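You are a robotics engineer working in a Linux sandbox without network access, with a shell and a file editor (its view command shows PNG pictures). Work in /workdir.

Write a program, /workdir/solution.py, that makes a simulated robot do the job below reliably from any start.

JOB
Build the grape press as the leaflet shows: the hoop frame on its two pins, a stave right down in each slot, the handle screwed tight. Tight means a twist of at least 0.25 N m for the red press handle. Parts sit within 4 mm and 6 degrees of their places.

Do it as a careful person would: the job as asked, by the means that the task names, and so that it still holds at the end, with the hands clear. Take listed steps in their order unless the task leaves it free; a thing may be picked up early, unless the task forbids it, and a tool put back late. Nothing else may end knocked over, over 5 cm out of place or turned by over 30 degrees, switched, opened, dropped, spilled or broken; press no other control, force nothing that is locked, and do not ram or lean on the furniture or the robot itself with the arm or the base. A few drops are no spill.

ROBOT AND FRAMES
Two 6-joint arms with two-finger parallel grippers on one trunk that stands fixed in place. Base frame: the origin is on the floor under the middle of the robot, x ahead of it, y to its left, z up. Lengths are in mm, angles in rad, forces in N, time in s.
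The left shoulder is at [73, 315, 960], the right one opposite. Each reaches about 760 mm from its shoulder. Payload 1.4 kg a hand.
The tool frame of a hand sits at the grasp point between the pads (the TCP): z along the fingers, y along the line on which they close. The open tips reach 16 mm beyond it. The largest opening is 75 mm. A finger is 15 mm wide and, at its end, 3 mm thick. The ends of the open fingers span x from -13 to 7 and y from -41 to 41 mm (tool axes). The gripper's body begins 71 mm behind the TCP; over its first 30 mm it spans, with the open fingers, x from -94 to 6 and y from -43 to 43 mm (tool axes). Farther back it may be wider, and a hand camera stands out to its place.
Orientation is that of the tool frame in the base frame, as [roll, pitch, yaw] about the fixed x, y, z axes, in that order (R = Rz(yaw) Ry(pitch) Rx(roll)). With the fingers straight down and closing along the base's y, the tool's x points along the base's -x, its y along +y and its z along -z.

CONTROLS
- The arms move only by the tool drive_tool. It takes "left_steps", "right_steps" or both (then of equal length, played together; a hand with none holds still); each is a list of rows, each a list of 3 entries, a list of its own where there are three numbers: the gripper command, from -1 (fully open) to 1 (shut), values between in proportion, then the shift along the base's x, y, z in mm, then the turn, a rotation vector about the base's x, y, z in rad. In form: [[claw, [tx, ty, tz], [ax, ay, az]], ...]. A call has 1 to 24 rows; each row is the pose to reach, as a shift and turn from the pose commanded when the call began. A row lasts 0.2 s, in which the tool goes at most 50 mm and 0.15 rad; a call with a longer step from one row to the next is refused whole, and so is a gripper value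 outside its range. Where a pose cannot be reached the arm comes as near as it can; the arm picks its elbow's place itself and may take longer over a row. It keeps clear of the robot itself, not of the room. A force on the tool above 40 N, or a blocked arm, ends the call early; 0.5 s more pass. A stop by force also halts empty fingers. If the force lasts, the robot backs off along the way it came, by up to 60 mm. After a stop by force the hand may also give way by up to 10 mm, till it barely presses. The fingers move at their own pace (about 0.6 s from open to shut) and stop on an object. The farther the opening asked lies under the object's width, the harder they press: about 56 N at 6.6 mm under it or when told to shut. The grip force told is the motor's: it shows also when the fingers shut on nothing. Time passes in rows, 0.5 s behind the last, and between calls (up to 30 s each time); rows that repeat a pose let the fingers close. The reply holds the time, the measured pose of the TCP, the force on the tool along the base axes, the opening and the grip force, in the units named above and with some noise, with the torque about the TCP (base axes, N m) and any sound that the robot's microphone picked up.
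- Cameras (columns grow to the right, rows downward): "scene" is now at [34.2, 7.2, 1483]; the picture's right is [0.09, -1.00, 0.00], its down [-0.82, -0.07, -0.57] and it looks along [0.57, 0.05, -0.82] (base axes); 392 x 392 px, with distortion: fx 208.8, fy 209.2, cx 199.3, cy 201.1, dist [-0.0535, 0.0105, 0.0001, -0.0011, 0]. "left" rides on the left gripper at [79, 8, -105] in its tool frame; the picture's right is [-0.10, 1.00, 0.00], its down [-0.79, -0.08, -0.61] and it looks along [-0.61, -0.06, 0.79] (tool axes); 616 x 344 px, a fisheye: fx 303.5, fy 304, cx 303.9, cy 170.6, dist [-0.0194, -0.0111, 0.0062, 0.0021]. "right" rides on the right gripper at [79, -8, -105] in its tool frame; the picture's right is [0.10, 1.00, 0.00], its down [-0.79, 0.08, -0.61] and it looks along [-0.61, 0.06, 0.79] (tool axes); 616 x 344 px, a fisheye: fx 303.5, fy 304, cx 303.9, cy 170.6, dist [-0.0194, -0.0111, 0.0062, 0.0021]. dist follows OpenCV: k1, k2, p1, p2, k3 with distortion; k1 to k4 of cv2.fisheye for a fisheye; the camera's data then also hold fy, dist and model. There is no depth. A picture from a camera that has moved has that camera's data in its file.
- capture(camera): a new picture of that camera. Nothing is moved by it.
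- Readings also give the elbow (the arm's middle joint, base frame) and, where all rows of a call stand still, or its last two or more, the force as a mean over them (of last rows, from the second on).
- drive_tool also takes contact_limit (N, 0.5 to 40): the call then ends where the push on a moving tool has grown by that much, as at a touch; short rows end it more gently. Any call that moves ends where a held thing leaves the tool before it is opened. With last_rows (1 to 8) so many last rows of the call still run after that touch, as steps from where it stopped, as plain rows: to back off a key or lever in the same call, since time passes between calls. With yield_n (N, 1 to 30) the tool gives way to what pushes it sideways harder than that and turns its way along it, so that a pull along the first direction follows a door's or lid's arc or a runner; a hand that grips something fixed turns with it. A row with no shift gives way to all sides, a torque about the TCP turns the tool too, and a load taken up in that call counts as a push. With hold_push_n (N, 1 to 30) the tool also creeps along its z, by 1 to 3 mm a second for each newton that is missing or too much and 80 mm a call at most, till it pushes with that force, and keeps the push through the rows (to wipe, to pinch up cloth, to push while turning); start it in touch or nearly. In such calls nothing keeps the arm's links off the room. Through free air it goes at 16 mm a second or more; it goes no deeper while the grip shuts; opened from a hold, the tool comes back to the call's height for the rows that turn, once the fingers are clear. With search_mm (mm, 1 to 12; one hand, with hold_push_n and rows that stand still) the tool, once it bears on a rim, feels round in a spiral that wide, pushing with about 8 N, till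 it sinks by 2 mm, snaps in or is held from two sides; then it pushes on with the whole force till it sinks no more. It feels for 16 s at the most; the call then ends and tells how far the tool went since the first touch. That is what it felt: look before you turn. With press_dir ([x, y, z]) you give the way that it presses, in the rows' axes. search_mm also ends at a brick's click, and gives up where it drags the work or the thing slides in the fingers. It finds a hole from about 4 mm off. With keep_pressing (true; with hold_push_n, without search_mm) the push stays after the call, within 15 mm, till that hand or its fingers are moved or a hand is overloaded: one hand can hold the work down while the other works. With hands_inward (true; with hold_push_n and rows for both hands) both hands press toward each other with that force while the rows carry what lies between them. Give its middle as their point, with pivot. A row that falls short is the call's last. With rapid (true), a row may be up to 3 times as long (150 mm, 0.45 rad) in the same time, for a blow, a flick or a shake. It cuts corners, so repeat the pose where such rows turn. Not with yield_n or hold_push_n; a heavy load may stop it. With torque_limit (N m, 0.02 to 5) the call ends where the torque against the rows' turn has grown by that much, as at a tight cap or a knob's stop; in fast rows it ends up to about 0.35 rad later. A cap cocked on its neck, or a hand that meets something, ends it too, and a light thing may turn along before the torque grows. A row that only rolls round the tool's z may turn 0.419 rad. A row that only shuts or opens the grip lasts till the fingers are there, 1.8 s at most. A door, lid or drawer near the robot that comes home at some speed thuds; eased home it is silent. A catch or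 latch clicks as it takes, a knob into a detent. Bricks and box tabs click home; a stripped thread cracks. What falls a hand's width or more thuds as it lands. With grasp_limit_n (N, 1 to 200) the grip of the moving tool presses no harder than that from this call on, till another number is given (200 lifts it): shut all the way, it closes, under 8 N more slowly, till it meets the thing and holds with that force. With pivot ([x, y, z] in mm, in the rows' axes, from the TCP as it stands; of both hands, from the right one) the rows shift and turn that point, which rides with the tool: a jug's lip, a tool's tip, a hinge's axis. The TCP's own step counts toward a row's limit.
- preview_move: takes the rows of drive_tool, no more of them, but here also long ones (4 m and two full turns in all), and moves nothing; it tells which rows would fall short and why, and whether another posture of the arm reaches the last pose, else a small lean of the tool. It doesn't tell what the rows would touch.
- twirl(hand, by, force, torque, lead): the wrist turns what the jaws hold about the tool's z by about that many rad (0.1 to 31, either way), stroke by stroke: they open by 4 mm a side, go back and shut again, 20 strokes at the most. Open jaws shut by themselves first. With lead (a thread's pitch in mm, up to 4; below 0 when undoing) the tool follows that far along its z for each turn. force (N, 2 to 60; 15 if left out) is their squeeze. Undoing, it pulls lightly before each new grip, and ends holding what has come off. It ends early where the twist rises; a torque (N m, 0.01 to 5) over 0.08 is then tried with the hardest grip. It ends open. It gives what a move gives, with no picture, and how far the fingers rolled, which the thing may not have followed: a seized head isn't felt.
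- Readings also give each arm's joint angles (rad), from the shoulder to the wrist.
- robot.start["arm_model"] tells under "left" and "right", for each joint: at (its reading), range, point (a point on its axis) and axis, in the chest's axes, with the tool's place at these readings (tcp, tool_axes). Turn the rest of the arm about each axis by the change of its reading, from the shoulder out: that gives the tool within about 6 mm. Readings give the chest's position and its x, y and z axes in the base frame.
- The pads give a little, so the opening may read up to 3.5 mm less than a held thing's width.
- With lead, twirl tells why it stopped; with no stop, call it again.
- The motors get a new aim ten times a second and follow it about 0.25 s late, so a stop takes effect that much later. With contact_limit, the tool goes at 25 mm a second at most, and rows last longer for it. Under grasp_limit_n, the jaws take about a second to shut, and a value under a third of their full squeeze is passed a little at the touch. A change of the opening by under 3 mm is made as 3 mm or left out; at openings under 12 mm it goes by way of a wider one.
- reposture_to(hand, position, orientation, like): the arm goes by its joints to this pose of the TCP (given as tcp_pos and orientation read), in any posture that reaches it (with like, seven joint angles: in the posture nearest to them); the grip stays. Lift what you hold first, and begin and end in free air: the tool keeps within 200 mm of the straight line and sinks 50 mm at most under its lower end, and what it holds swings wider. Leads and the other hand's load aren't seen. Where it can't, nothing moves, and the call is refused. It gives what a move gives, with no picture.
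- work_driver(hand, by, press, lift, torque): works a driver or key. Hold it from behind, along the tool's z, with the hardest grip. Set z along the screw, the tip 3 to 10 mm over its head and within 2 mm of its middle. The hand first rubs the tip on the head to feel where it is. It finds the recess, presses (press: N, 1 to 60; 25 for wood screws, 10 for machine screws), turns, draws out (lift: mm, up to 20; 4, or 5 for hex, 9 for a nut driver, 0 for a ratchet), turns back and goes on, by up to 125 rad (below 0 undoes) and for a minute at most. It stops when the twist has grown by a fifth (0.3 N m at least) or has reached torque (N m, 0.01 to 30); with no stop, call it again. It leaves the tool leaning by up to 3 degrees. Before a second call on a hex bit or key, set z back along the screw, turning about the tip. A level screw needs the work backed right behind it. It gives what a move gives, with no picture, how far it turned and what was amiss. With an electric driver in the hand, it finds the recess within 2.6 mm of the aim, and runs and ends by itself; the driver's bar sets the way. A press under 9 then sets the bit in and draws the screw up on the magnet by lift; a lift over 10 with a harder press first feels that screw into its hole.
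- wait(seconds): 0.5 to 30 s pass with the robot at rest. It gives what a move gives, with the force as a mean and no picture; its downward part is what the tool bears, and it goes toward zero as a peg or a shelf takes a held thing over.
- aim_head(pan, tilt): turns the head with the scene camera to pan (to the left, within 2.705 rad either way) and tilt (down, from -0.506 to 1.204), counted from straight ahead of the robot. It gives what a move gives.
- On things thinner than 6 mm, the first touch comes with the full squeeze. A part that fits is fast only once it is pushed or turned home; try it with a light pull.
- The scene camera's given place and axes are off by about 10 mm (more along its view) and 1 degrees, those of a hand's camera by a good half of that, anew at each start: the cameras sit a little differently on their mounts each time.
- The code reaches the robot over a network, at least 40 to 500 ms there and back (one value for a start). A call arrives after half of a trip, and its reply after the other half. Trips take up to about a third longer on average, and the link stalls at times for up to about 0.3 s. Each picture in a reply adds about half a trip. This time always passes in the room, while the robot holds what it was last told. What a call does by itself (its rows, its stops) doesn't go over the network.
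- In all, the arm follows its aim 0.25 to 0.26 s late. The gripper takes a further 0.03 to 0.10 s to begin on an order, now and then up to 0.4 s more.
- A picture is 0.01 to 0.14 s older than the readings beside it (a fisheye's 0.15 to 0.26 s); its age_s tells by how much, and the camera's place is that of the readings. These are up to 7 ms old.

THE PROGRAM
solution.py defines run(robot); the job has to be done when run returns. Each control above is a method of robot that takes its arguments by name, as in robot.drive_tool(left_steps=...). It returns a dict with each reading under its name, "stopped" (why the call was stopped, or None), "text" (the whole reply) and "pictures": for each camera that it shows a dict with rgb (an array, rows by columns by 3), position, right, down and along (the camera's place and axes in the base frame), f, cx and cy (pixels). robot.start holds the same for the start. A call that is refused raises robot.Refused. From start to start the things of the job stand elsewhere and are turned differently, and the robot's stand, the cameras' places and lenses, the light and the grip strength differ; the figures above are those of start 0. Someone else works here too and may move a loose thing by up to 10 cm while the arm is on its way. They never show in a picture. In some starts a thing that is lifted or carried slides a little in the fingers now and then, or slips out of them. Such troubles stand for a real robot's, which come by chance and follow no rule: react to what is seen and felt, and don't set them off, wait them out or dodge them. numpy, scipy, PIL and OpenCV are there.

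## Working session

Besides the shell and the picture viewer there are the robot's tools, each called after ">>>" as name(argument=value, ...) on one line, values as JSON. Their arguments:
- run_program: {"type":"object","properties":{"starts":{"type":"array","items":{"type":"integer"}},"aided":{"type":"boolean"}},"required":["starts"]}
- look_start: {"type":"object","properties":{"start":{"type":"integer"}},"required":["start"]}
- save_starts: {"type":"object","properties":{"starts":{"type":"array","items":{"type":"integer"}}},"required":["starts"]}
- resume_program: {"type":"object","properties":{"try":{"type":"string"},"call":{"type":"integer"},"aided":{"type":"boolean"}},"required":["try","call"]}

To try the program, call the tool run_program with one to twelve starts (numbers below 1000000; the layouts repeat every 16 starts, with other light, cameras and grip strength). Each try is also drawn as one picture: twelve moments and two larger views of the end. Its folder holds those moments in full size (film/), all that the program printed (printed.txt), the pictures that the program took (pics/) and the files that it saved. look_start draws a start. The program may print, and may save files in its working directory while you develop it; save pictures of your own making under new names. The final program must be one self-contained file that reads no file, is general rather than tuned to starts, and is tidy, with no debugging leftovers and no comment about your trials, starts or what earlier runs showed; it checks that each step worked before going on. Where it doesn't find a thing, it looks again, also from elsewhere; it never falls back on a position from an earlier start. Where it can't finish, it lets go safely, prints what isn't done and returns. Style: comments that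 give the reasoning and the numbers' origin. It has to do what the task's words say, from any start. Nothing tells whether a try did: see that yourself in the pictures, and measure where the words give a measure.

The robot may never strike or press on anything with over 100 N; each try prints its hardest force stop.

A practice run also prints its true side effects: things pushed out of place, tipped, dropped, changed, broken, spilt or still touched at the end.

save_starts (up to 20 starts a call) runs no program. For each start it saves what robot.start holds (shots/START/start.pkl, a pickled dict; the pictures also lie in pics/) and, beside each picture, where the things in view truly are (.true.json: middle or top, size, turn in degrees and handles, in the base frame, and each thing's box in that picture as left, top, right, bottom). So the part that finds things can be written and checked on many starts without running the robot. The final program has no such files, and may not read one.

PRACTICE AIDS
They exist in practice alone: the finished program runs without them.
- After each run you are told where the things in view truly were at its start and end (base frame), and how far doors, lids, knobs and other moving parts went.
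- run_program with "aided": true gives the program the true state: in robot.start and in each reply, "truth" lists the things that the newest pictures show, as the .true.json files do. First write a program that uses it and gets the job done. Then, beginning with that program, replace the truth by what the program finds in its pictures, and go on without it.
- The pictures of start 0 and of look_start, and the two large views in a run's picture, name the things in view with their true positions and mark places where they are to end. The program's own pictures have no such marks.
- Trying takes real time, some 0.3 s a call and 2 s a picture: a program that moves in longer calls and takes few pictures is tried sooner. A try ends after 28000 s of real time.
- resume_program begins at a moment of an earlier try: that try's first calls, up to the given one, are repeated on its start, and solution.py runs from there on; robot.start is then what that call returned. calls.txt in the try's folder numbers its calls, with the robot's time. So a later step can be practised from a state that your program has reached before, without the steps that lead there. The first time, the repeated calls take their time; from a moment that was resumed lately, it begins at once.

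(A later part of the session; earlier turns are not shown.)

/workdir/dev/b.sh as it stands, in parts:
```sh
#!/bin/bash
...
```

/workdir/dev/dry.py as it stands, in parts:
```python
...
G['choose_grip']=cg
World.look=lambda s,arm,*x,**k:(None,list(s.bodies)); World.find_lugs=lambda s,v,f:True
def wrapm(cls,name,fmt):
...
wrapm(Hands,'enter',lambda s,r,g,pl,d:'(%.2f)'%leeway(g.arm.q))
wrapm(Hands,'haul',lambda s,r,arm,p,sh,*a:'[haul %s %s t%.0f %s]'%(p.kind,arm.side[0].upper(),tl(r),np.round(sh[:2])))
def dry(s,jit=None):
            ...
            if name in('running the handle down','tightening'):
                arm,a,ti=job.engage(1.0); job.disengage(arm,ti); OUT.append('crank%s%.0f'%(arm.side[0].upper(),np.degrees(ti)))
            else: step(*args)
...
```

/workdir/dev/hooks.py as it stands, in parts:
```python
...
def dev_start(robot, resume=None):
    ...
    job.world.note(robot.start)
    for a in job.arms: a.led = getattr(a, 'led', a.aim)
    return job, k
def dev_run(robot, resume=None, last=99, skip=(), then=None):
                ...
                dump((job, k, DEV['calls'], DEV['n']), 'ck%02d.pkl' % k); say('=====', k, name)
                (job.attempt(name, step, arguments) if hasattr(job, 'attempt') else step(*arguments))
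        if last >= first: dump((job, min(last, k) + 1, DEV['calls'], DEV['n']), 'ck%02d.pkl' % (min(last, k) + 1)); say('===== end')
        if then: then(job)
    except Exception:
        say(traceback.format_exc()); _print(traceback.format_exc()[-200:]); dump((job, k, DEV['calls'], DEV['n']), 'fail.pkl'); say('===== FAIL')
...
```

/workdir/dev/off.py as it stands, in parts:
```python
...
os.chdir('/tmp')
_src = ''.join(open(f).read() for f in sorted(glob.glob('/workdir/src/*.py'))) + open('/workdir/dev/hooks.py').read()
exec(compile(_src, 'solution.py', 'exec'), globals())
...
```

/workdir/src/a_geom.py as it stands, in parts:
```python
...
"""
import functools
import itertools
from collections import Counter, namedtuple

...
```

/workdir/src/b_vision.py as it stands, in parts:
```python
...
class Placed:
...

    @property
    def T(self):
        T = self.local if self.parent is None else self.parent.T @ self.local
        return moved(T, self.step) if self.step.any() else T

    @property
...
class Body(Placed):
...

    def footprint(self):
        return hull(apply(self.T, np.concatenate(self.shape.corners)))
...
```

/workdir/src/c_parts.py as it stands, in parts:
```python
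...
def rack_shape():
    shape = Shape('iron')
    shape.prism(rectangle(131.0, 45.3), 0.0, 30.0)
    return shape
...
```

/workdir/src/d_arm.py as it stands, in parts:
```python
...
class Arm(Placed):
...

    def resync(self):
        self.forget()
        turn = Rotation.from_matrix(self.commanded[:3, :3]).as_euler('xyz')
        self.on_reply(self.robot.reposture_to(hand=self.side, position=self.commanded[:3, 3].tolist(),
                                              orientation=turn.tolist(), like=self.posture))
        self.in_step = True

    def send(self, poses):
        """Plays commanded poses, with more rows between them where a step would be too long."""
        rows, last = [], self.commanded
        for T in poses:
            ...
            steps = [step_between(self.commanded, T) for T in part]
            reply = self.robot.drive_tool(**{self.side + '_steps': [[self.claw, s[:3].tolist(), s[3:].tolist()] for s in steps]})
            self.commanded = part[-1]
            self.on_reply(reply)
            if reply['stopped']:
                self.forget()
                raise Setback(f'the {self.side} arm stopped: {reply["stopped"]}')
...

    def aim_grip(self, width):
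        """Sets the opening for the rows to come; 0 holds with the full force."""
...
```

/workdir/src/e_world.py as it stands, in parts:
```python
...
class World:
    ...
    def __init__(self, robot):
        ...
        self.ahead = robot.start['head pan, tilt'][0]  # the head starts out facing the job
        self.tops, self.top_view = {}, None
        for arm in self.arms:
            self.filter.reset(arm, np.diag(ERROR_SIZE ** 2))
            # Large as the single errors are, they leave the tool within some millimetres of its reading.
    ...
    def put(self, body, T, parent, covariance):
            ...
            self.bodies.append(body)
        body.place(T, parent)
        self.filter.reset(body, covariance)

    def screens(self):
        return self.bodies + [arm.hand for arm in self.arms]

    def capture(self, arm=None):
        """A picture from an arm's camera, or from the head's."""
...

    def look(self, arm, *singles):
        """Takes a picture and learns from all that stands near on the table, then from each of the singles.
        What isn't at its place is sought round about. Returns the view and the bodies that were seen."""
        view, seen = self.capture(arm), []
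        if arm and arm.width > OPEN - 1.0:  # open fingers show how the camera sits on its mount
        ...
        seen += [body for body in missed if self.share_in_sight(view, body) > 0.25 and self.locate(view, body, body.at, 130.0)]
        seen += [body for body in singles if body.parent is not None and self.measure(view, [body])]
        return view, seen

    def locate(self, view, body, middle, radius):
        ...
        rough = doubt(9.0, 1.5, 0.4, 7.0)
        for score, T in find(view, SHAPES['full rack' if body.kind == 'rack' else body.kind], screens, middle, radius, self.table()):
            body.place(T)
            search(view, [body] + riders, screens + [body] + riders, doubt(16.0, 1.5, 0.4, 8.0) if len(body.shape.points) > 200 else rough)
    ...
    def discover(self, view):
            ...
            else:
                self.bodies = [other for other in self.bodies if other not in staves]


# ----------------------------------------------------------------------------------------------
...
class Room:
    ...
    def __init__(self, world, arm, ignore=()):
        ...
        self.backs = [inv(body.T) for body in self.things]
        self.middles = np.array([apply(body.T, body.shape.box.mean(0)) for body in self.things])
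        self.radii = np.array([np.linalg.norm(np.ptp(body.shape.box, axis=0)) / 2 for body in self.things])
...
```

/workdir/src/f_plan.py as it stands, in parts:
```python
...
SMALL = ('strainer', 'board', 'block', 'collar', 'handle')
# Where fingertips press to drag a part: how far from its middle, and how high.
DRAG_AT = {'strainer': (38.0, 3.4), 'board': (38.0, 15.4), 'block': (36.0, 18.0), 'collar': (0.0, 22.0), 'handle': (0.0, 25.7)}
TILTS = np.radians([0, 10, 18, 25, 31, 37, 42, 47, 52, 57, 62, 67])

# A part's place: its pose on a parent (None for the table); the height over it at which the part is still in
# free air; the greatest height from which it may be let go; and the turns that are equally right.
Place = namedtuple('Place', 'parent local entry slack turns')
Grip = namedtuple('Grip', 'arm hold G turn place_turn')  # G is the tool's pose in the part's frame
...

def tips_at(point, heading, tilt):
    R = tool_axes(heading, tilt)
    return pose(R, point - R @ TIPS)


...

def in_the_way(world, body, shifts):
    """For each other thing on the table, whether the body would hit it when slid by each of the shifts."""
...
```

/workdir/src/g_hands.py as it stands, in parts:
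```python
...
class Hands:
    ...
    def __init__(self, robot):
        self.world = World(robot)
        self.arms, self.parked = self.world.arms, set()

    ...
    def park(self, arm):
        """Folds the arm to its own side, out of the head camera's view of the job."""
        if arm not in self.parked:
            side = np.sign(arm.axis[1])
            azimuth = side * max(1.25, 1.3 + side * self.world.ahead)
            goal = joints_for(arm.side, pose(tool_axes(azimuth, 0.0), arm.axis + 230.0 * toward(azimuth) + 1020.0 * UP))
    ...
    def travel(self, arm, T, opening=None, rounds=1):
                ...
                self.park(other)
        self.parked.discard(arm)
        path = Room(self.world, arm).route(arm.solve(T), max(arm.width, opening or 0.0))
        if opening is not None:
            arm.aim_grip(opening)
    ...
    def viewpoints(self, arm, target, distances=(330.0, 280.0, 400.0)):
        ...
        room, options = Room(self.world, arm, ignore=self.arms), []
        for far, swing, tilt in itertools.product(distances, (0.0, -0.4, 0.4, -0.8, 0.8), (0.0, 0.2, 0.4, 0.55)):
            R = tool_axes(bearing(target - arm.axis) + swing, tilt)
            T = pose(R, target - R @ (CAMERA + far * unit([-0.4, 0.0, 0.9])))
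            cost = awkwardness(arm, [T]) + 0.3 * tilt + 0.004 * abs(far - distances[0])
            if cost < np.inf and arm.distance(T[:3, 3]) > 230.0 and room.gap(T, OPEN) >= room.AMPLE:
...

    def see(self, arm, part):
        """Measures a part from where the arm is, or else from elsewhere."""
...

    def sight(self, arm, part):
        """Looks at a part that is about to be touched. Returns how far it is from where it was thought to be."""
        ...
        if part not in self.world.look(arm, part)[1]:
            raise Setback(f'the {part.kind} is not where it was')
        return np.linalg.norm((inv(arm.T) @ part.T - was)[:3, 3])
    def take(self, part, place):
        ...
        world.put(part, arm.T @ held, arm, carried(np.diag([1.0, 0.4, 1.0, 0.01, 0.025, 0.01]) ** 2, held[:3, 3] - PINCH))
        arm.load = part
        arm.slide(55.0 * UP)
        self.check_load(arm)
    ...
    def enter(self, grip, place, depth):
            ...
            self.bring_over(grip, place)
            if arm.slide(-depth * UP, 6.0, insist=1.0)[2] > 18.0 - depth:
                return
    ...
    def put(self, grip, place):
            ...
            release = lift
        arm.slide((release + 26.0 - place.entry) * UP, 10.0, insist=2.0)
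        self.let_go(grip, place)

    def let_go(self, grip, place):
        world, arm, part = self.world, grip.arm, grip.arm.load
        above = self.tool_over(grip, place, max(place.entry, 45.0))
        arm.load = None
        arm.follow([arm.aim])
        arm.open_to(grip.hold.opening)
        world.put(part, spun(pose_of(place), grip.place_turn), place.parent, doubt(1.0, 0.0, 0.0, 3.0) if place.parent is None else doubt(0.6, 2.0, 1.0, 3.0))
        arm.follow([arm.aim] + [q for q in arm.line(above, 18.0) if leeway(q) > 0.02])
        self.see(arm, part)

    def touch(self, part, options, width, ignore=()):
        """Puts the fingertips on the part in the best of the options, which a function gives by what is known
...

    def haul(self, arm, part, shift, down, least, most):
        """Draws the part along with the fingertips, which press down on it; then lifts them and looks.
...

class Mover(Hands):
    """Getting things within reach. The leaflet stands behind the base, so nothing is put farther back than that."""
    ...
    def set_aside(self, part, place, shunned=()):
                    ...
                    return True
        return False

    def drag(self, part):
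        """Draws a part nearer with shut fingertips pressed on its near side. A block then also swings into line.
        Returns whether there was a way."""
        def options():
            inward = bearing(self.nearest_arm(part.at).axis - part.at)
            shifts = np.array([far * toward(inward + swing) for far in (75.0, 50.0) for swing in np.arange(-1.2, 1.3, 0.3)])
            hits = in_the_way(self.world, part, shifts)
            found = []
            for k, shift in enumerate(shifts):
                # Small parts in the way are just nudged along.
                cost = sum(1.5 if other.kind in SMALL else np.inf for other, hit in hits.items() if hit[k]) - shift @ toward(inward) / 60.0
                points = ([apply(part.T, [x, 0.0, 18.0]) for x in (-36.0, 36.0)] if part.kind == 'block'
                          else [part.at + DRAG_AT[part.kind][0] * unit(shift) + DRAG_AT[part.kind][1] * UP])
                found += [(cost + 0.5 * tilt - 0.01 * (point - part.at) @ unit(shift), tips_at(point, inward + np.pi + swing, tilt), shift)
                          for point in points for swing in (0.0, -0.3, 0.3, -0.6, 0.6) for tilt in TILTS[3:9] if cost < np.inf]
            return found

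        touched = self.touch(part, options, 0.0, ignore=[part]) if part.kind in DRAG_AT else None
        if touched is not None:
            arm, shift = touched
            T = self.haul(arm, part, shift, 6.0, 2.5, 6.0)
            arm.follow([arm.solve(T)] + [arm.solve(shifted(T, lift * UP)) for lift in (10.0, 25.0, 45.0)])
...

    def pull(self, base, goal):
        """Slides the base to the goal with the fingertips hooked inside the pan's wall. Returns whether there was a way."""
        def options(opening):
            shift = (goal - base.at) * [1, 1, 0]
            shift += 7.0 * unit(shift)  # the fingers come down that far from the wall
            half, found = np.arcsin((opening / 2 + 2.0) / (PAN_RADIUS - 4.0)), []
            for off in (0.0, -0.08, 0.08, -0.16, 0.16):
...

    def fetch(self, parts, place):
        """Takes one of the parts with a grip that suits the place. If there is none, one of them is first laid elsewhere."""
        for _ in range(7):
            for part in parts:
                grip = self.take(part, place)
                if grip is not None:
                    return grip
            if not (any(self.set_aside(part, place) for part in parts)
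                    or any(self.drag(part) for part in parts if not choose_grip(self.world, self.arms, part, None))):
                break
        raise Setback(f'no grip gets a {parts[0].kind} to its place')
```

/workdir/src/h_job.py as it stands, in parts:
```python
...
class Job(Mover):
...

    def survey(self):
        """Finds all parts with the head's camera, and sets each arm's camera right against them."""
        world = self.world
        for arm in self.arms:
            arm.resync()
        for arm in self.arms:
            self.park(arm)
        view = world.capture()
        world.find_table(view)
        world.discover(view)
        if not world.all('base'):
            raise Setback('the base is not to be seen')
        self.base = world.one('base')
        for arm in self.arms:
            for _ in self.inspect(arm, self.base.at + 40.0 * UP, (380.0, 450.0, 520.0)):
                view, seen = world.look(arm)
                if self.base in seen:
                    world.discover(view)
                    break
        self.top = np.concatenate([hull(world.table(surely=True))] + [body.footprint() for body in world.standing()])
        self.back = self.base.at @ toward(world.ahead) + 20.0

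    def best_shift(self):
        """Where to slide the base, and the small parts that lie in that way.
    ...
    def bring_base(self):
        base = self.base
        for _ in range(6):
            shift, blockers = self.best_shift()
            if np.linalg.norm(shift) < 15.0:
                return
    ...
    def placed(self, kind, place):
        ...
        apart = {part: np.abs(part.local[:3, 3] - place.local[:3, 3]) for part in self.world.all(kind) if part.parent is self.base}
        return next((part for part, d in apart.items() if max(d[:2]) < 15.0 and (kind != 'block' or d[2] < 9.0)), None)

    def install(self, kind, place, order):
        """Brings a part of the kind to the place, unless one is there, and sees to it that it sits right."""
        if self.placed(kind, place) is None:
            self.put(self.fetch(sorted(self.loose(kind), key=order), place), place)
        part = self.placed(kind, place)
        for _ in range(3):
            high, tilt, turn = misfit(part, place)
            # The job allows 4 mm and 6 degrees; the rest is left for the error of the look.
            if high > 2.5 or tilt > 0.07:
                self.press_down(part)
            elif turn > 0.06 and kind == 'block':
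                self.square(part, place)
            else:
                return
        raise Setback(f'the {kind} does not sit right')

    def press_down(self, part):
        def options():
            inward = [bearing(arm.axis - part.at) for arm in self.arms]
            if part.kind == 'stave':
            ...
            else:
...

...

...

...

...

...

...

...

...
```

```bash
cd /workdir && cp -r src /tmp/src_028 && python - <<'E'
exec(open('/workdir/dev/sub.py').read())
# ---- geometry / parts
sub('a', "import functools\nimport itertools\n", "import contextlib\nimport functools\nimport itertools\n")
sub('c', """    shape = Shape('iron')
    shape.prism(rectangle(131.0, 45.3), 0.0, 30.0)""", """    shape = Shape('iron', (5.0, 28.0), yaws(4, 180))
    shape.prism(rectangle(131.0, 45.3), 0.0, 30.0)""")
# ---- arm
sub('d', """    def resync(self):
        self.forget()
        turn = Rotation.from_matrix(self.commanded[:3, :3]).as_euler('xyz')
        self.on_reply(self.robot.reposture_to(hand=self.side, position=self.commanded[:3, 3].tolist(),
                                              orientation=turn.tolist(), like=self.posture))
        self.in_step = True
""", """    def resync(self):
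        \"\"\"Makes the commanded pose known again, if need be. To be called in free air.\"\"\"
        if not self.in_step:
            self.forget()
            turn = Rotation.from_matrix(self.commanded[:3, :3]).as_euler('xyz')
            with contextlib.suppress(self.robot.Refused):
                self.on_reply(self.robot.reposture_to(hand=self.side, position=self.commanded[:3, 3].tolist(),
                                                      orientation=turn.tolist(), like=self.posture))
                self.in_step = True
""")
sub('d', """            reply = self.robot.drive_tool(**{self.side + '_steps': [[self.claw, s[:3].tolist(), s[3:].tolist()] for s in steps]})
""", """            try:
                reply = self.robot.drive_tool(**{self.side + '_steps': [[self.claw, s[:3].tolist(), s[3:].tolist()] for s in steps]})
            except self.robot.Refused as refusal:
                raise Setback(f'a move of the {self.side} arm was refused: {refusal}') from refusal
""")
sub('d', """    def aim_grip(self, width):""", """    def rise(self, height):
        \"\"\"Goes straight up by the height, or as far as the joints allow.\"\"\"
        path = self.line(shifted(self.pose_at(self.aim), height * UP), 15.0)
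        self.follow([self.aim, *itertools.takewhile(lambda q: leeway(q) > min(leeway(self.aim) - 0.01, 0.02), path)])

    def aim_grip(self, width):""")
# ---- world
sub('e', """        self.tops, self.top_view = {}, None
""", """        self.tops, self.top_view = {}, None
        self.sure, self.ghosts = set(), []  # bodies that a hand's camera has confirmed, and ones it has disproved
""")
sub('e', """        body.place(T, parent)
        self.filter.reset(body, covariance)
""", """        body.place(T, parent)
        self.filter.reset(body, covariance)
        self.sure.discard(body)

    def forget(self, body):
        self.bodies = [other for other in self.bodies if not other.rides_on(body)]
""")
sub('e', """    def look(self, arm, *singles):
        \"\"\"Takes a picture and learns from all that stands near on the table, then from each of the singles.
        What isn't at its place is sought round about. Returns the view and the bodies that were seen.\"\"\"
""", """    def look(self, arm, *singles, hanging=0.0):
        \"\"\"Takes a picture and learns from all that stands near on the table, then from each of the singles, which
        may hang that far over their places. What has moved is sought round about. Returns the view and what was seen.\"\"\"
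""")
sub('e', """        seen += [body for body in singles if body.parent is not None and self.measure(view, [body])]
        return view, seen
""", """        for body in singles:
            if body.parent is not None:
                self.find_height(view, body, hanging)
                seen += [body] * self.measure(view, [body])
        if arm:
            self.sure.update(body for body in seen if body in singles or (body.match > 0.55 and self.share_in_sight(view, body) > 0.3))
        return view, seen

    def find_height(self, view, body, most):
        \"\"\"Lifts a body, by up to most, if it fits clearly better there. Upright edges alone would fit at any height.\"\"\"
        home, lifts, matches = body.T, np.arange(0.0, most, 6.0), []
        for lift in lifts:
            body.place(shifted(home, lift * UP), body.parent)
            matches.append(self.try_fit(view, [body])[0])
        better = len(lifts) and max(matches) > max(matches[0] + 0.1, 0.6)
        body.place(shifted(home, lifts[np.argmax(matches)] * UP) if better else home, body.parent)
""")
sub('e', """        for score, T in find(view, SHAPES['full rack' if body.kind == 'rack' else body.kind], screens, middle, radius, self.table()):
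""", """        shape = SHAPES['full rack'] if body.kind == 'rack' and len(riders) > 8 else body.shape
        for score, T in find(view, shape, screens + self.ghosts * (not view.fisheye), middle, radius, self.table()):
""")
sub('e', """            else:
                self.bodies = [other for other in self.bodies if other not in staves]
""", """            else:
                self.forget(body)
""")
# ---- plan
sub('f', """# Where fingertips press to drag a part: how far from its middle, and how high.
DRAG_AT = {'strainer': (38.0, 3.4), 'board': (38.0, 15.4), 'block': (36.0, 18.0), 'collar': (0.0, 22.0), 'handle': (0.0, 25.7)}
""", """# For dragging a part: the radius and the height of its flat top, and those of its hub.
PLATES = {'strainer': (56.0, 3.4), 'board': (56.0, 15.4)}
HUBS = {'strainer': (15.8, 22.0), 'board': (20.0, 30.0), 'collar': (15.6, 22.0), 'handle': (15.6, 25.7)}
""")
sub('f', """# free air; the greatest height from which it may be let go; and the turns that are equally right.
Place = namedtuple('Place', 'parent local entry slack turns')""", """# free air; the greatest height from which it may be let go; the turns that are equally right; and by how much
# the fingers may open there.
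Place = namedtuple('Place', 'parent local entry slack turns play', defaults=[OPEN])""")
sub('f', """def tips_at(point, heading, tilt):
    R = tool_axes(heading, tilt)
    return pose(R, point - R @ TIPS)
""", """def tips_at(point, heading, tilt, roll=0.0):
    R = tool_axes(heading, tilt) @ rot_z(roll)
    return pose(R, point - R @ (TIPS * [np.cos(roll), 1.0, 1.0]))
""")
sub('f', """def in_the_way(world""", """def drag_poses(part, outward, shift):
    \"\"\"Poses of shut fingers, with their costs, from which they can draw a part along by the shift.

    Up to a tilt of 42 degrees their pads meet its top and hold there. Beyond that they slide, and must reach
    over an edge instead; with the hand rolled on its side they reach the farthest.\"\"\"
    heading, spots, hooks = bearing(-shift), [], []
    if part.kind == 'block':
        # Drawn by one end, a block also swings into line with the arm.
        spots = [(0.04 * abs(y), apply(part.T, [x, y, 18.0])) for x in (-38.0, 38.0) for y in (-9.0, 0.0, 9.0)]
        across = abs(np.sin(heading - part.yaw))
        hooks = [apply(part.T, [x, 0.0, 12.0]) + (17.0 / across + 11.0) * toward(heading) for x in (-28.0, 28.0) if across > 0.87]
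    else:
        hooks = [part.at + (HUBS[part.kind][0] + 11.0) * toward(heading) + (HUBS[part.kind][1] - 6.0) * UP]
    if part.kind in PLATES:
        radius, z = PLATES[part.kind]
        spots = [(cost, part.at - (radius - inset) * toward(outward) + z * UP) for cost, inset in ((0.0, 18.0), (0.3, 12.0), (0.7, 8.0))]
    return ([(cost + 0.5 * tilt - 0.01 * (point - part.at) @ unit(shift), tips_at(point, outward + swing, tilt))
             for cost, point in spots for swing in (0.0, -0.35, 0.35) for tilt in TILTS[3:7]]
            + [(0.8 + tilt + abs(swing) - 0.01 * (point - part.at) @ toward(outward + np.pi), tips_at(point, heading + swing, tilt, roll))
               for point in hooks for swing in (0.0, -0.25, 0.25) for tilt in TILTS[4:] for roll in (0.0, -np.pi / 2, np.pi / 2)])


def in_the_way(world""")
E
python - <<'E'
import re
s=open('/workdir/src/g_hands.py').read()
def rep(a,b):
    global s
    assert s.count(a)==1,(a,s.count(a)); s=s.replace(a,b)
def block(start,end,new):
    global s
    i=s.index(start); j=s.index(end,i) if end else len(s); s=s[:i]+new+s[j:]
rep("""        if arm not in self.parked:
            side""","""        if arm not in self.parked:
            arm.resync()
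            side""")
rep("""        self.parked.discard(arm)
        path""","""        self.parked.discard(arm)
        arm.resync()
        path""")
rep("(0.0, -0.4, 0.4, -0.8, 0.8), (0.0, 0.2, 0.4, 0.55)):","(0.0, -0.4, 0.4, -0.8, 0.8, -1.4, 1.4), (-0.25, 0.0, 0.2, 0.4, 0.55)):")
rep("+ 0.3 * tilt + 0.004 * abs(far","+ 0.3 * tilt + 0.4 * (tilt < 0.0) + 0.004 * abs(far")
block("    def see(self, arm, part):","    def sight(",'''    def see(self, arm, part, hanging=0.0):
        """Measures a part from where the arm is, or else from elsewhere."""
        T, covariance = part.local.copy(), self.world.filter.own_doubt(part).copy()
        for _ in itertools.chain([None], itertools.islice(self.inspect(arm, part.middle, (260.0, 330.0)), 3)):
            seen = self.world.look(arm, part, hanging=hanging)[1]
            if part in seen and (part.parent is None or part.parent in seen):
                return
            if part.parent is not None:
                self.world.put(part, part.parent.T @ T, part.parent, covariance)
        raise Setback(f'the {part.kind} is not to be seen where it should be')

    def expect(self, part, place, turn=0.0):
        """Notes a part as lying in its place, with the doubt of one that has just been let go."""
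        self.world.put(part, spun(pose_of(place), turn), place.parent, doubt(1.0, 0.0, 0.0, 3.0) if place.parent is None else doubt(0.6, 2.0, 1.0, 3.0))

''')
rep("""            raise Setback(f'the {part.kind} is not where it was')""","""            self.world.sure.discard(part)
            raise Setback(f'the {part.kind} is not where it was')""")
rep("""        arm.load = part
        arm.slide(55.0 * UP)""","""        arm.load, self.grip = part, grip
        arm.slide(55.0 * UP)""")
rep("self.arms, self.parked = self.world.arms, set()","self.arms, self.parked, self.grip = self.world.arms, set(), None")
rep("insist=1.0)[2] > 18.0 - depth:","insist=1.0)[2] > -8.0:")
rep("""        arm.slide((release + 26.0 - place.entry) * UP, 10.0, insist=2.0)
""","""        with contextlib.suppress(Setback):  # the load is guided by now, and what becomes of it will be seen
            arm.slide((release + 26.0 - place.entry) * UP, 10.0, insist=2.0)
""")
block("    def let_go(self","    def touch(",'''    def let_go(self, grip, place):
        arm, part = grip.arm, grip.arm.load
        clear = self.tool_over(grip, place, max(place.entry, 45.0))[2, 3]
        arm.load = None
        self.expect(part, place, grip.place_turn)
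        arm.follow([arm.aim])
        arm.open_to(min(grip.hold.opening, grip.hold.width + place.play))
        arm.rise(clear - arm.pose_at(arm.aim)[2, 3])
        self.see(arm, part, hanging=place.entry - 10.0)

''')
block("    def haul(self","class Mover",'''    def haul(self, arm, part, shift, down, pull, lost):
        """Draws the part along with the fingertips, pressing down and pulling with these forces; then lifts them and looks.

        The soft arm would stay behind, so the pull grows by how far it does. The part goes less far by lost."""
        start, way, most = arm.pose_at(arm.aim), unit(shift), pull + 7.0
        lever, began, n = start[:3, :3] @ TIPS, arm.at, int(np.linalg.norm(shift) / 18.0) + 1
        with contextlib.suppress(Setback):  # a part that sticks ends the call; what has been gained is kept
            arm.follow([arm.aim] * 2, wrench_of(-down * UP, lever))
            arm.follow([arm.aim] * 2, np.array([wrench_of(share * pull * way - down * UP, lever) for share in (0.15, 0.4)]), hold=0)
            for k in range(1, n + 4):
                arm.follow(arm.line(shifted(start, shift * min(k, n) / n), 6.0), wrench_of(pull * way - down * UP, lever), hold=0)
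                behind = arm.shortfall() @ way
                if (k >= n and behind < 5.0) or behind > 35.0 or arm.shortfall()[2] < -14.0:
                    break
                pull = np.clip(pull + 0.25 * behind, 0.5 * most - 3.0, most)
        gone = (arm.at - began) * [1, 1, 0]
        self.world.put(part, shifted(part.T, gone - min(lost, gone @ way) * way), None, doubt(8.0, 0.0, 0.0, 25.0 if part.kind == 'block' else 5.0))
        arm.follow([arm.solve(shifted(start, gone - 0.8 * lost * way))] * 2, hold=0)
        arm.rise(55.0)
        self.see(arm, part)


''')
block("    def drag(self","    def pull(",'''    def drag(self, part):
        """Draws a small part nearer with shut fingers. Returns whether there was a way."""
        def options():
            outward = bearing(part.at - self.nearest_arm(part.at).axis)
            shifts = np.array([-far * toward(outward + swing) for far in (75.0, 50.0) for swing in np.arange(-1.2, 1.3, 0.3)])
            # Other small parts in the way are just nudged along.
            costs = shifts @ toward(outward) / 60.0 + sum(np.where(hit, 1.5 if other.kind in SMALL else np.inf, 0.0)
                                                          for other, hit in in_the_way(self.world, part, shifts).items())
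            return [(costs[k] + cost, T, shifts[k]) for k in np.argsort(costs)[:8] if costs[k] < np.inf
                    for cost, T in drag_poses(part, outward, shifts[k])]

        touched = self.touch(part, options, 0.0, ignore=[part]) if part.kind in SMALL else None
        if touched is not None:
            self.haul(touched[0], part, touched[1], down=4.0, pull=2.2, lost=5.0)
        return touched is not None

''')
rep("""            shift += 7.0 * unit(shift)  # the fingers come down that far from the wall
""","""            shift += 17.0 * unit(shift)  # the fingers come down 7 mm from the wall, and the arm stretches by 10
""")
block("                arm, shift = touched\n                T = self.haul(arm, base","        return False\n\n    def fetch",'''                self.haul(touched[0], base, touched[1], down=6.5, pull=19.0, lost=17.0)  # it slides at about 20 N
                return True
''')
block("    def fetch(self",None,'''    def fetch(self, parts, place):
        """Takes one of the parts with a grip that suits the place. If there is none, one of them is first laid elsewhere."""
        # Beyond 680 mm the arm is nearly straight, and too unsure to grip.
        for _ in range(3):
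            if self.nearest_arm(parts[0].at).distance(parts[0].at) < 680.0 or not self.drag(parts[0]):
                break
        for _ in range(7):
            for part in parts:
                grip = self.take(part, place)
                if grip is not None:
                    return grip
            if not (any(self.set_aside(part, place) for part in parts)
                    or any(self.drag(part) for part in parts if not choose_grip(self.world, self.arms, part, None))):
                break
        raise Setback(f'no grip gets a {parts[0].kind} to its place')

    def search(self):
        """Goes on looking till every part has been found, and has been confirmed from near."""
        world, world.ghosts = self.world, []
        lookouts = [(arm, arm.axis + 450.0 * toward(world.ahead + swing) + TABLE_Z * UP) for swing in (0.0, -0.7, 0.7, -1.4, 1.4) for arm in self.arms]
        lookouts = [(arm, target) for arm, target in lookouts if depth_in(world.table(), target) > -80.0]
        for _ in range(25):
            body = next((body for body in world.standing() if body not in world.sure), None)
            if body is not None:
                self.confirm(body)
            elif world.missing() and lookouts:
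                arm, target = lookouts.pop(0)
                for _ in itertools.islice(self.inspect(arm, target, (400.0, 330.0, 470.0)), 1):
                    for camera in (arm, None):  # the arm no longer hides from the head what it did
                        world.discover(world.look(camera)[0])
            else:
                break
        if world.missing():
            raise Setback(f'not to be found: {", ".join(world.missing())}')

    def confirm(self, body):
        """Looks at a body from near, and forgets it if it isn't there."""
        world, seen = self.world, []
        for arm in sorted(self.arms, key=lambda arm: arm.distance(body.at)):
            for _ in itertools.islice(self.inspect(arm, body.middle, (330.0, 400.0, 470.0)), 2):
                view, found = world.look(arm)
                world.discover(view)
                seen.append(body in found)
                if body in world.sure:
                    return
        if any(seen) or not seen or any(rider in world.sure for rider in world.group(body)):
            world.sure.add(body)
        else:
            world.forget(body)
            world.ghosts.append(body)

    def free_hand(self, arm):
        """After a setback: lifts the hand clear, and puts down what it still holds."""
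        part = arm.load
        if part is not None and arm.width < 4.0:
            self.world.forget(part)
            arm.load = part = None
        if part is None and arm.claw == 1.0 and arm.width > 4.0:
            arm.open_to(arm.width + 12.0)
        lowest = arm.at[2] - 16.0 if part is None else apply(part.T, part.shape.points)[:, 2].min()
        arm.rise(np.clip(TABLE_Z + SPINDLE_TOP + 10.0 - lowest, 0.0, 45.0 if part is None else 160.0))
        if part is not None:
            self.world.look(arm, part)
            room = Room(self.world, arm, ignore=self.arms)
            for place in self.spare_places(part, [arm]):
                cost, turn = best_turn(room, pose_of(place), place.turns, inv(part.local), (0.0, place.entry), self.grip.hold.opening)
                if cost < np.inf:
                    return self.put(self.grip._replace(place_turn=turn), place)
            raise Setback(f'there is no place for the {part.kind} in the {arm.side} hand')
''')
open('/workdir/src/g_hands.py','w').write(s)

s=open('/workdir/src/b_vision.py').read()
rep("""    def footprint(self):""","""    @property
    def middle(self):
        return apply(self.T, self.shape.box.mean(0))

    def footprint(self):""")
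open('/workdir/src/b_vision.py','w').write(s)
s=open('/workdir/src/e_world.py').read()
rep("np.array([apply(body.T, body.shape.box.mean(0)) for body in self.things])","np.array([body.middle for body in self.things])")
open('/workdir/src/e_world.py','w').write(s)

s=open('/workdir/src/h_job.py').read()
block("    def survey(self):","    def best_shift(",'''    def survey(self):
        """Finds all parts with the head's camera, and sets each arm's camera right against them."""
        world = self.world
        for arm in self.arms:
            self.park(arm)
        view = world.capture()
        world.find_table(view)
        world.discover(view)
        for base, arm in itertools.product(world.all('base'), self.arms):
            for _ in self.inspect(arm, base.at + 40.0 * UP, (380.0, 450.0, 520.0)):
                view, seen = world.look(arm)
                if base in seen:
                    world.discover(view)
                    break
        self.search()
        self.base = world.one('base')
        self.top = np.concatenate([hull(world.table(surely=True))] + [body.footprint() for body in world.standing()])
        self.back = self.base.at @ toward(world.ahead) + 20.0

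''')
rep("""            if np.linalg.norm(shift) < 15.0:""","""            if np.linalg.norm(shift) < 25.0:""")
rep("""        for _ in range(6):
            shift, blockers""","""        for _ in range(8):
            shift, blockers""")
block("    def install(self","    def press_down(",'''    def install(self, kind, place, order):
        """Brings a part of the kind to the place, unless one is there, and sees to it that it sits right."""
        if self.placed(kind, place) is None:
            self.put(self.fetch(sorted(self.loose(kind), key=order), place), place)
        self.put_right(self.placed(kind, place), place)

    def put_right(self, part, place):
        if part not in self.world.sure:
            arm = self.nearest_arm(part.at)
            self.see(arm, part, hanging=place.entry - 10.0)
        allowed = 3.0  # the job allows 4 mm and 6 degrees; the rest is left for the error of the look
        for _ in range(4):
            high, tilt, turn = misfit(part, place)
            if high > allowed or tilt > 0.07:
                self.press_down(part, place)
                allowed = 4.5  # what remains of that size after a press is the look's error
            elif turn > 0.055 and part.kind == 'block':
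                self.square(part, place)
            else:
                return
        raise Setback(f'the {part.kind} does not sit right')

''')
rep("    def press_down(self, part):","    def press_down(self, part, place):")
rep("""        self.world.filter.widen(part, doubt(0.5, 4.0, 1.5, 1.0))
        self.see(arm, part)
""","""        self.expect(part, place, wrap(part.yaw - bearing(pose_of(place)[:3, 0])))
        self.see(arm, part, hanging=place.entry - 10.0)
""")
rep("hold = Hold(0.0, -34.0, 0.0, 6.0, 34.0, 64.0)","hold = Hold(0.0, -30.0, 0.0, 8.0, 34.0, 52.0)")
rep("""        self.world.put(block, pose_of(place), self.base, doubt(0.6, 1.0, 0.5, 4.0))
""","""        self.expect(block, place)
""")
rep("""        return next((part for part, d in apart.items() if max(d[:2]) < 15.0 and (kind != 'block' or d[2] < 9.0)), None)
""","""        return next((part for part, d in apart.items() if max(d[:2]) < 15.0 and (kind != 'block' or d[2] < 9.0)), None)
""")
block("    def stack(self","    def seat_frame(",'''    def on_spindle(self, kind, z, yaw=0.0):
        entry = SPINDLE_TOP + 10.0 - z
        return Place(self.base, upright(0.0, 0.0, z, yaw), entry, min(66.0, entry - 30.0), ALIKE[kind])

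    def stack(self, kind, z, yaw=0.0):
        # The part nearest to the base is most in the way.
        self.install(kind, self.on_spindle(kind, z, yaw), lambda part: np.linalg.norm(part.at - self.base.at))

    def check_blocks(self):
        """Fingers pass close by the two upper blocks, and may have turned them."""
        for k in (1, 2):
            place = self.on_spindle('block', 86.0 + 18.0 * k, k * np.pi / 2)
            block = self.placed('block', place)
            self.world.put(block, block.T, self.base, doubt(0.6, 0.5, 0.3, 5.0))
            self.put_right(block, place._replace(entry=0.0))

''')
rep("SPINDLE_TOP + 11.0 - PAN_FLOOR, 0.0, BOTH_WAYS), id)","SPINDLE_TOP + 11.0 - PAN_FLOOR, 0.0, BOTH_WAYS, 5.5), id)")
rep("""        self.enter(grip._replace(place_turn=first), place, 20.0)
""","""        self.enter(grip._replace(place_turn=first), place, 20.0)  # it comes to rest on the thread after 16 mm
""")
rep("""        arm.follow([arm.aim] + [arm.solve(spun(about, -turn) @ inv(about) @ on) for turn in np.arange(0.0, first - last, 0.075)], wrench_of(-3.0 * UP))
        arm.follow([arm.aim])
        self.let_go(grip._replace(place_turn=last), place._replace(local=upright(0.0, 0.0, arm.load.at[2] - TABLE_Z)))
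""","""        with contextlib.suppress(Setback):  # once on the thread, it must not be lifted again
            arm.follow([arm.aim] + [arm.solve(spun(about, -turn) @ inv(about) @ on) for turn in np.arange(0.0, first - last, 0.075)], wrench_of(-3.0 * UP))
            arm.follow([arm.aim])
        here = upright(0.0, 0.0, arm.load.at[2] - TABLE_Z, arm.load.yaw - self.base.yaw)
        self.let_go(grip._replace(place_turn=0.0), place._replace(local=here, entry=0.0))
""")
rep("""        place = Place(self.base, upright(0.0, 0.0, HANDLE_Z), SPINDLE_TOP + 10.0 - HANDLE_Z, 10.0, ANY_WAY)
""","""        place = Place(self.base, upright(0.0, 0.0, HANDLE_Z), SPINDLE_TOP + 10.0 - HANDLE_Z, 10.0, ANY_WAY)
        if self.placed('handle', place) is not None:
            return
""")
rep('''    def engage(self, behind):
        """Lowers shut fingers behind the rod that runs away from the arm or to its left, by that angle.
''','''    def engage(self):
        """Lowers shut fingers midway between the rods, behind the one that runs away from the arm or to its left.
''')
rep("% np.pi + behind","% np.pi + np.pi / 2")
rep("self.engage(np.pi / 2)","self.engage()")
rep("""        arm, angle, tilt = self.engage(0.65)
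        angle -= 0.35
""","""        arm, angle, tilt = self.engage()
        angles = angle - np.linspace(0.0, np.pi / 2 - 0.35, 9)
        arm.follow([arm.solve(self.crank_pose(arm, a, HANDLE_Z, tilt)) for a in angles])
        angle = angles[-1]
""")
rep("""+ [('frame', self.seat_frame, ())] + [(f'stave {k + 1}', self.set_stave, (k,)) for k in range(12)]
                + [('collar',""","""+ [('frame', self.seat_frame, ()), ('blocks in line', self.check_blocks, ())]
                + [(f'stave {k + 1}', self.set_stave, (k,)) for k in range(12)]
                + [('blocks in line', self.check_blocks, ()), ('collar',""")
block("    def recover(self):",None,'''    def withdraw(self):
        for arm in self.arms:
            if arm not in self.parked:
                self.free_hand(arm)
        for arm in self.arms:
            self.park(arm)

    def recover(self):
        """Frees the hands, and finds anew what is not where it was."""
        world = self.world
        self.withdraw()
        view, seen = world.look(None)
        world.sure -= {body for body in world.standing() if body not in seen}
        world.discover(view)
        self.search()

    def attempt(self, name, step, arguments):
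        """Does a step, with a fresh start after each setback. Returns whether it is done."""
        for tries in range(6):
            try:
                if tries and self.base is not None:
                    self.recover()
                step(*arguments)
                return True
            except Setback as setback:
                print(f'{name}: {setback}')
        return False


def run(robot):
    job = Job(robot)
    steps = job.steps()
    left = [name for name, _, _ in itertools.dropwhile(lambda step: job.attempt(*step), steps)]
    try:
        job.withdraw()
    except Setback as setback:
        print(f'withdrawing: {setback}')
    print('Not done: ' + ', '.join(left) if left else 'The press is built.')
''')
open('/workdir/src/h_job.py','w').write(s)

s=open('/workdir/dev/hooks.py').read()
rep("(job.attempt(name, step, arguments) if hasattr(job, 'attempt') else step(*arguments))","if not job.attempt(name, step, arguments): job.withdraw(); raise RuntimeError('gave up ' + name)")
rep("        if then: then(job)","        if then: then(job)\n        elif last > 30: job.withdraw(); print('The press is built.')")
rep("    for a in job.arms: a.led = getattr(a, 'led', a.aim)","    if not hasattr(job.world, 'sure'): job.world.sure, job.world.ghosts, job.grip = set(job.world.bodies), [], None; k += (k > 7) + (k > 19)")
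open('/workdir/dev/hooks.py','w').write(s)
s=open('/workdir/dev/dry.py').read()
rep("World.look=lambda s,arm,*x,**k:(None,list(s.bodies));","World.look=lambda s,arm,*x,**k:(s.sure.update(s.bodies),list(s.bodies));")
rep("wrapm(Hands,'haul',lambda s,r,arm,p,sh,*a:'[haul %s %s t%.0f %s]'%(p.kind,arm.side[0].upper(),tl(r),np.round(sh[:2])))","wrapm(Hands,'touch',lambda s,r,p,*a:r and '[%s %s t%.0f roll%.0f lw%.2f %s]'%(p.kind,r[0].side[0].upper(),tl(r[0].T),np.degrees(r[0].q[5]),leeway(r[0].q),np.round(r[1][:2])))")
rep("job.engage(1.0)","job.engage()")
open('/workdir/dev/dry.py','w').write(s)
E
(python dev/dry.py 0 1 3 > /tmp/d1.txt 2>&1 &  python dev/dry.py 6 11 12 > /tmp/d2.txt 2>&1; wait); cat /tmp/d1.txt /tmp/d2.txt | sed -E 's/st[LR][0-9]+\/[0-9.]+\([0-9.]+\) //g' | cut -c1-520
```

```text
0 10s blL10/0.60>T(0.90) [base L t25 roll25 lw0.54 [-173.    0.]] L493 R562 | [board R t42 roll-0 lw0.35 [-75.   6.]] boR37/0.34(0.62) blR47/0.74(0.46) blR42/0.98(0.60) blL31/1.03(0.42) frL25/0.55>T(0.96) frL42/0.92(0.53) coR37/1.23(0.66) haL37/0.46(0.42) crankL40 crankL40
1 19s [base L t25 roll3 lw0.63 [-136.   41.]] L520 R649 | [strainer R t57 roll101 lw0.18 [-32. -38.]] [strainer R t42 roll0 lw0.40 [-73. -17.]] stR42/0.41>T(0.98) boR52/0.46(0.46) blR18/0.61>T(0.57) blL47/1.16(0.35) blL31/0.35(0.71) [block R t31 roll3 lw0.43 [-60. -45.]] [block R t25 roll-4 lw0.80 [-75.  -0.]] blL47/0.65(0.40) frL52/0.33>T(0.96) frL42/0.52(0.95) coR52/0.97(0.50) haR52/0.66(0.31) crankL40 crankL40
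3 11s [base L t18 roll29 lw0.72 [-113.    0.]] L497 R553 | boR37/0.45(0.70) blR42/0.65(0.48) [block R t52 roll-86 lw0.40 [-74. -12.]] blR37/0.40(0.46) [block R t37 roll3 lw0.59 [-67. -34.]] [block R t25 roll4 lw0.70 [-68. -31.]] blR42/0.49(0.48) frL31/0.30>T(0.34) frL42/0.07(0.98) coR31/1.16(0.49) haR31/0.96(0.33) crankL40 crankL40
6 9s [base L t10 roll19 lw0.81 [-52.  17.]] L487 R506 | boR25/0.65(0.58) blL31/0.34(0.55) blR25/0.56(0.50) [block R t42 roll-2 lw0.21 [-75.   8.]] blR47/0.36(0.75) frL10/0.38>T(0.53) frL47/0.95(0.41) coR25/1.12(0.63) haR25/1.08(0.27) crankL40 crankL40
11 13s [base R t18 roll-54 lw0.56 [-111.   56.]] L568 R504 | [board R t62 roll-98 lw0.32 [-43.  25.]] boR52/0.48(1.13) blR31/0.35(0.47) blR25/0.56(0.50) blR31/0.41(0.47) frL47/0.32>T(0.74) frL47/0.76(0.46) coR31/0.51(0.84) haR25/0.96(0.29) crankR40 crankR40
12 11s blR10/0.90>T(0.94) [base L t10 roll24 lw0.69 [-88.  29.]] L483 R449 | boR37/0.58(1.07) blR18/0.93(0.40) blR18/1.02(0.48) [block R t42 roll3 lw0.30 [-56. -50.]] blL47/0.39(0.84) frL31/0.52>T(0.50) frR42/0.59(0.99) coR37/0.42(1.11) haR18/0.95(0.29) crankR40 crankR40
```

```bash
cd /workdir && dev/b.sh ""
```

```text
(no output)
```

>>> run_program(starts=[49,59])

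```text
start 49: the program ran to its end; ended at 285 s after 163 calls; force stops 0; side effects: press drain is still touched; picture: runs/030_start49/film.png
truly, at the start (base frame, mm): grape press base middle [658.0, 88.0, 830.0], turned -86.0 degrees; steel strainer middle [754.0, -110.0, 751.0], turned -83.0 degrees; round pressing board middle [732.0, -276.0, 755.0], turned -52.0 degrees; pressing block middle [621.0, -101.0, 749.0], turned -72.0 degrees; pressing block middle [521.0, -101.0, 749.0], turned -100.0 degrees; pressing block middle [456.0, -93.0, 749.0], turned 81.0 degrees; brass thrust collar middle [569.0, -322.0, 751.0], turned -170.0 degrees; slotted hoop frame middle [694.0, 389.0, 782.0], turned -69.0 degrees; oak stave middle [468.0, 490.0, 802.0], turned -86.0 degrees; oak stave middle [471.0, 448.0, 802.0], turned -86.0 degrees; oak stave middle [474.0, 406.0, 802.0], turned -86.0 degrees; oak stave middle [477.0, 364.0, 802.0], turned -86.0 degrees; oak stave middle [480.0, 322.0, 802.0], turned -86.0 degrees; oak stave middle [483.0, 280.0, 802.0], turned -86.0 degrees; oak stave middle [519.0, 493.0, 802.0], turned -86.0 degrees; oak stave middle [523.0, 452.0, 802.0], turned -86.0 degrees
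truly, at the end (base frame, mm): grape press base middle [527.0, 128.0, 830.0], turned -78.0 degrees; steel strainer middle [650.0, -108.0, 797.0], turned -81.0 degrees; round pressing board middle [732.0, -276.0, 755.0], turned -52.0 degrees; pressing block middle [571.0, -115.0, 749.0], turned -79.0 degrees; pressing block middle [521.0, -101.0, 749.0], turned -100.0 degrees; pressing block middle [456.0, -93.0, 749.0], turned 81.0 degrees; brass thrust collar middle [569.0, -322.0, 751.0], turned -170.0 degrees; slotted hoop frame middle [694.0, 389.0, 782.0], turned -69.0 degrees; oak stave middle [468.0, 490.0, 802.0], turned -86.0 degrees; oak stave middle [471.0, 448.0, 802.0], turned -86.0 degrees; oak stave middle [474.0, 406.0, 802.0], turned -86.0 degrees; oak stave middle [477.0, 364.0, 802.0], turned -86.0 degrees; oak stave middle [480.0, 322.0, 802.0], turned -86.0 degrees; oak stave middle [483.0, 280.0, 802.0], turned -86.0 degrees; oak stave middle [519.0, 493.0, 802.0], turned -86.0 degrees; oak stave middle [523.0, 452.0, 802.0], turned -86.0 degrees
le "solution.py", line 1185, in look
    seen += [body] * self.measure(view, [body])
            ~~~~~~~^~~~~~~~~~~~~~~~~~~~~~~~~~~~
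TypeError: can't multiply sequence by non-int of type 'numpy.bool'

start 59: the program ran to its end; ended at 89 s after 44 calls; force stops 0; side effects: press drain is still touched; picture: runs/030_start59/film.png
truly, at the start (base frame, mm): grape press base middle [586.0, -104.0, 830.0], turned -98.0 degrees; steel strainer middle [670.0, -305.0, 751.0], turned -90.0 degrees; round pressing board middle [757.0, -455.0, 755.0], turned 54.0 degrees; pressing block middle [554.0, -309.0, 749.0], turned -83.0 degrees; pressing block middle [498.0, -295.0, 749.0], turned -90.0 degrees; pressing block middle [420.0, -299.0, 749.0], turned 100.0 degrees; brass thrust collar middle [622.0, -464.0, 751.0], turned -73.0 degrees; slotted hoop frame middle [655.0, 157.0, 782.0], turned -95.0 degrees; oak stave middle [461.0, 312.0, 802.0], turned -93.0 degrees; oak stave middle [458.0, 270.0, 802.0], turned -93.0 degrees; oak stave middle [456.0, 228.0, 802.0], turned -93.0 degrees; oak stave middle [454.0, 186.0, 802.0], turned -93.0 degrees; oak stave middle [452.0, 144.0, 802.0], turned -93.0 degrees; oak stave middle [450.0, 102.0, 802.0], turned -93.0 degrees; oak stave middle [512.0, 309.0, 802.0], turned -93.0 degrees; oak stave middle [510.0, 267.0, 802.0], turned -93.0 degrees
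truly, at the end (base frame, mm): grape press base middle [493.0, -54.0, 830.0], turned -87.0 degrees; steel strainer middle [670.0, -304.0, 800.0], turned -90.0 degrees; round pressing board middle [757.0, -455.0, 755.0], turned 54.0 degrees; pressing block middle [554.0, -309.0, 749.0], turned -83.0 degrees; pressing block middle [498.0, -295.0, 749.0], turned -90.0 degrees; pressing block middle [420.0, -299.0, 749.0], turned 100.0 degrees; brass thrust collar middle [622.0, -464.0, 751.0], turned -73.0 degrees; slotted hoop frame middle [655.0, 157.0, 782.0], turned -95.0 degrees; oak stave middle [461.0, 312.0, 802.0], turned -93.0 degrees; oak stave middle [458.0, 270.0, 802.0], turned -93.0 degrees; oak stave middle [456.0, 228.0, 802.0], turned -93.0 degrees; oak stave middle [454.0, 186.0, 802.0], turned -93.0 degrees; oak stave middle [452.0, 144.0, 802.0], turned -93.0 degrees; oak stave middle [450.0, 102.0, 802.0], turned -93.0 degrees; oak stave middle [512.0, 309.0, 802.0], turned -93.0 degrees; oak stave middle [510.0, 267.0, 802.0], turned -93.0 degrees
le "solution.py", line 1185, in look
    seen += [body] * self.measure(view, [body])
            ~~~~~~~^~~~~~~~~~~~~~~~~~~~~~~~~~~~
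TypeError: can't multiply sequence by non-int of type 'numpy.bool'
```

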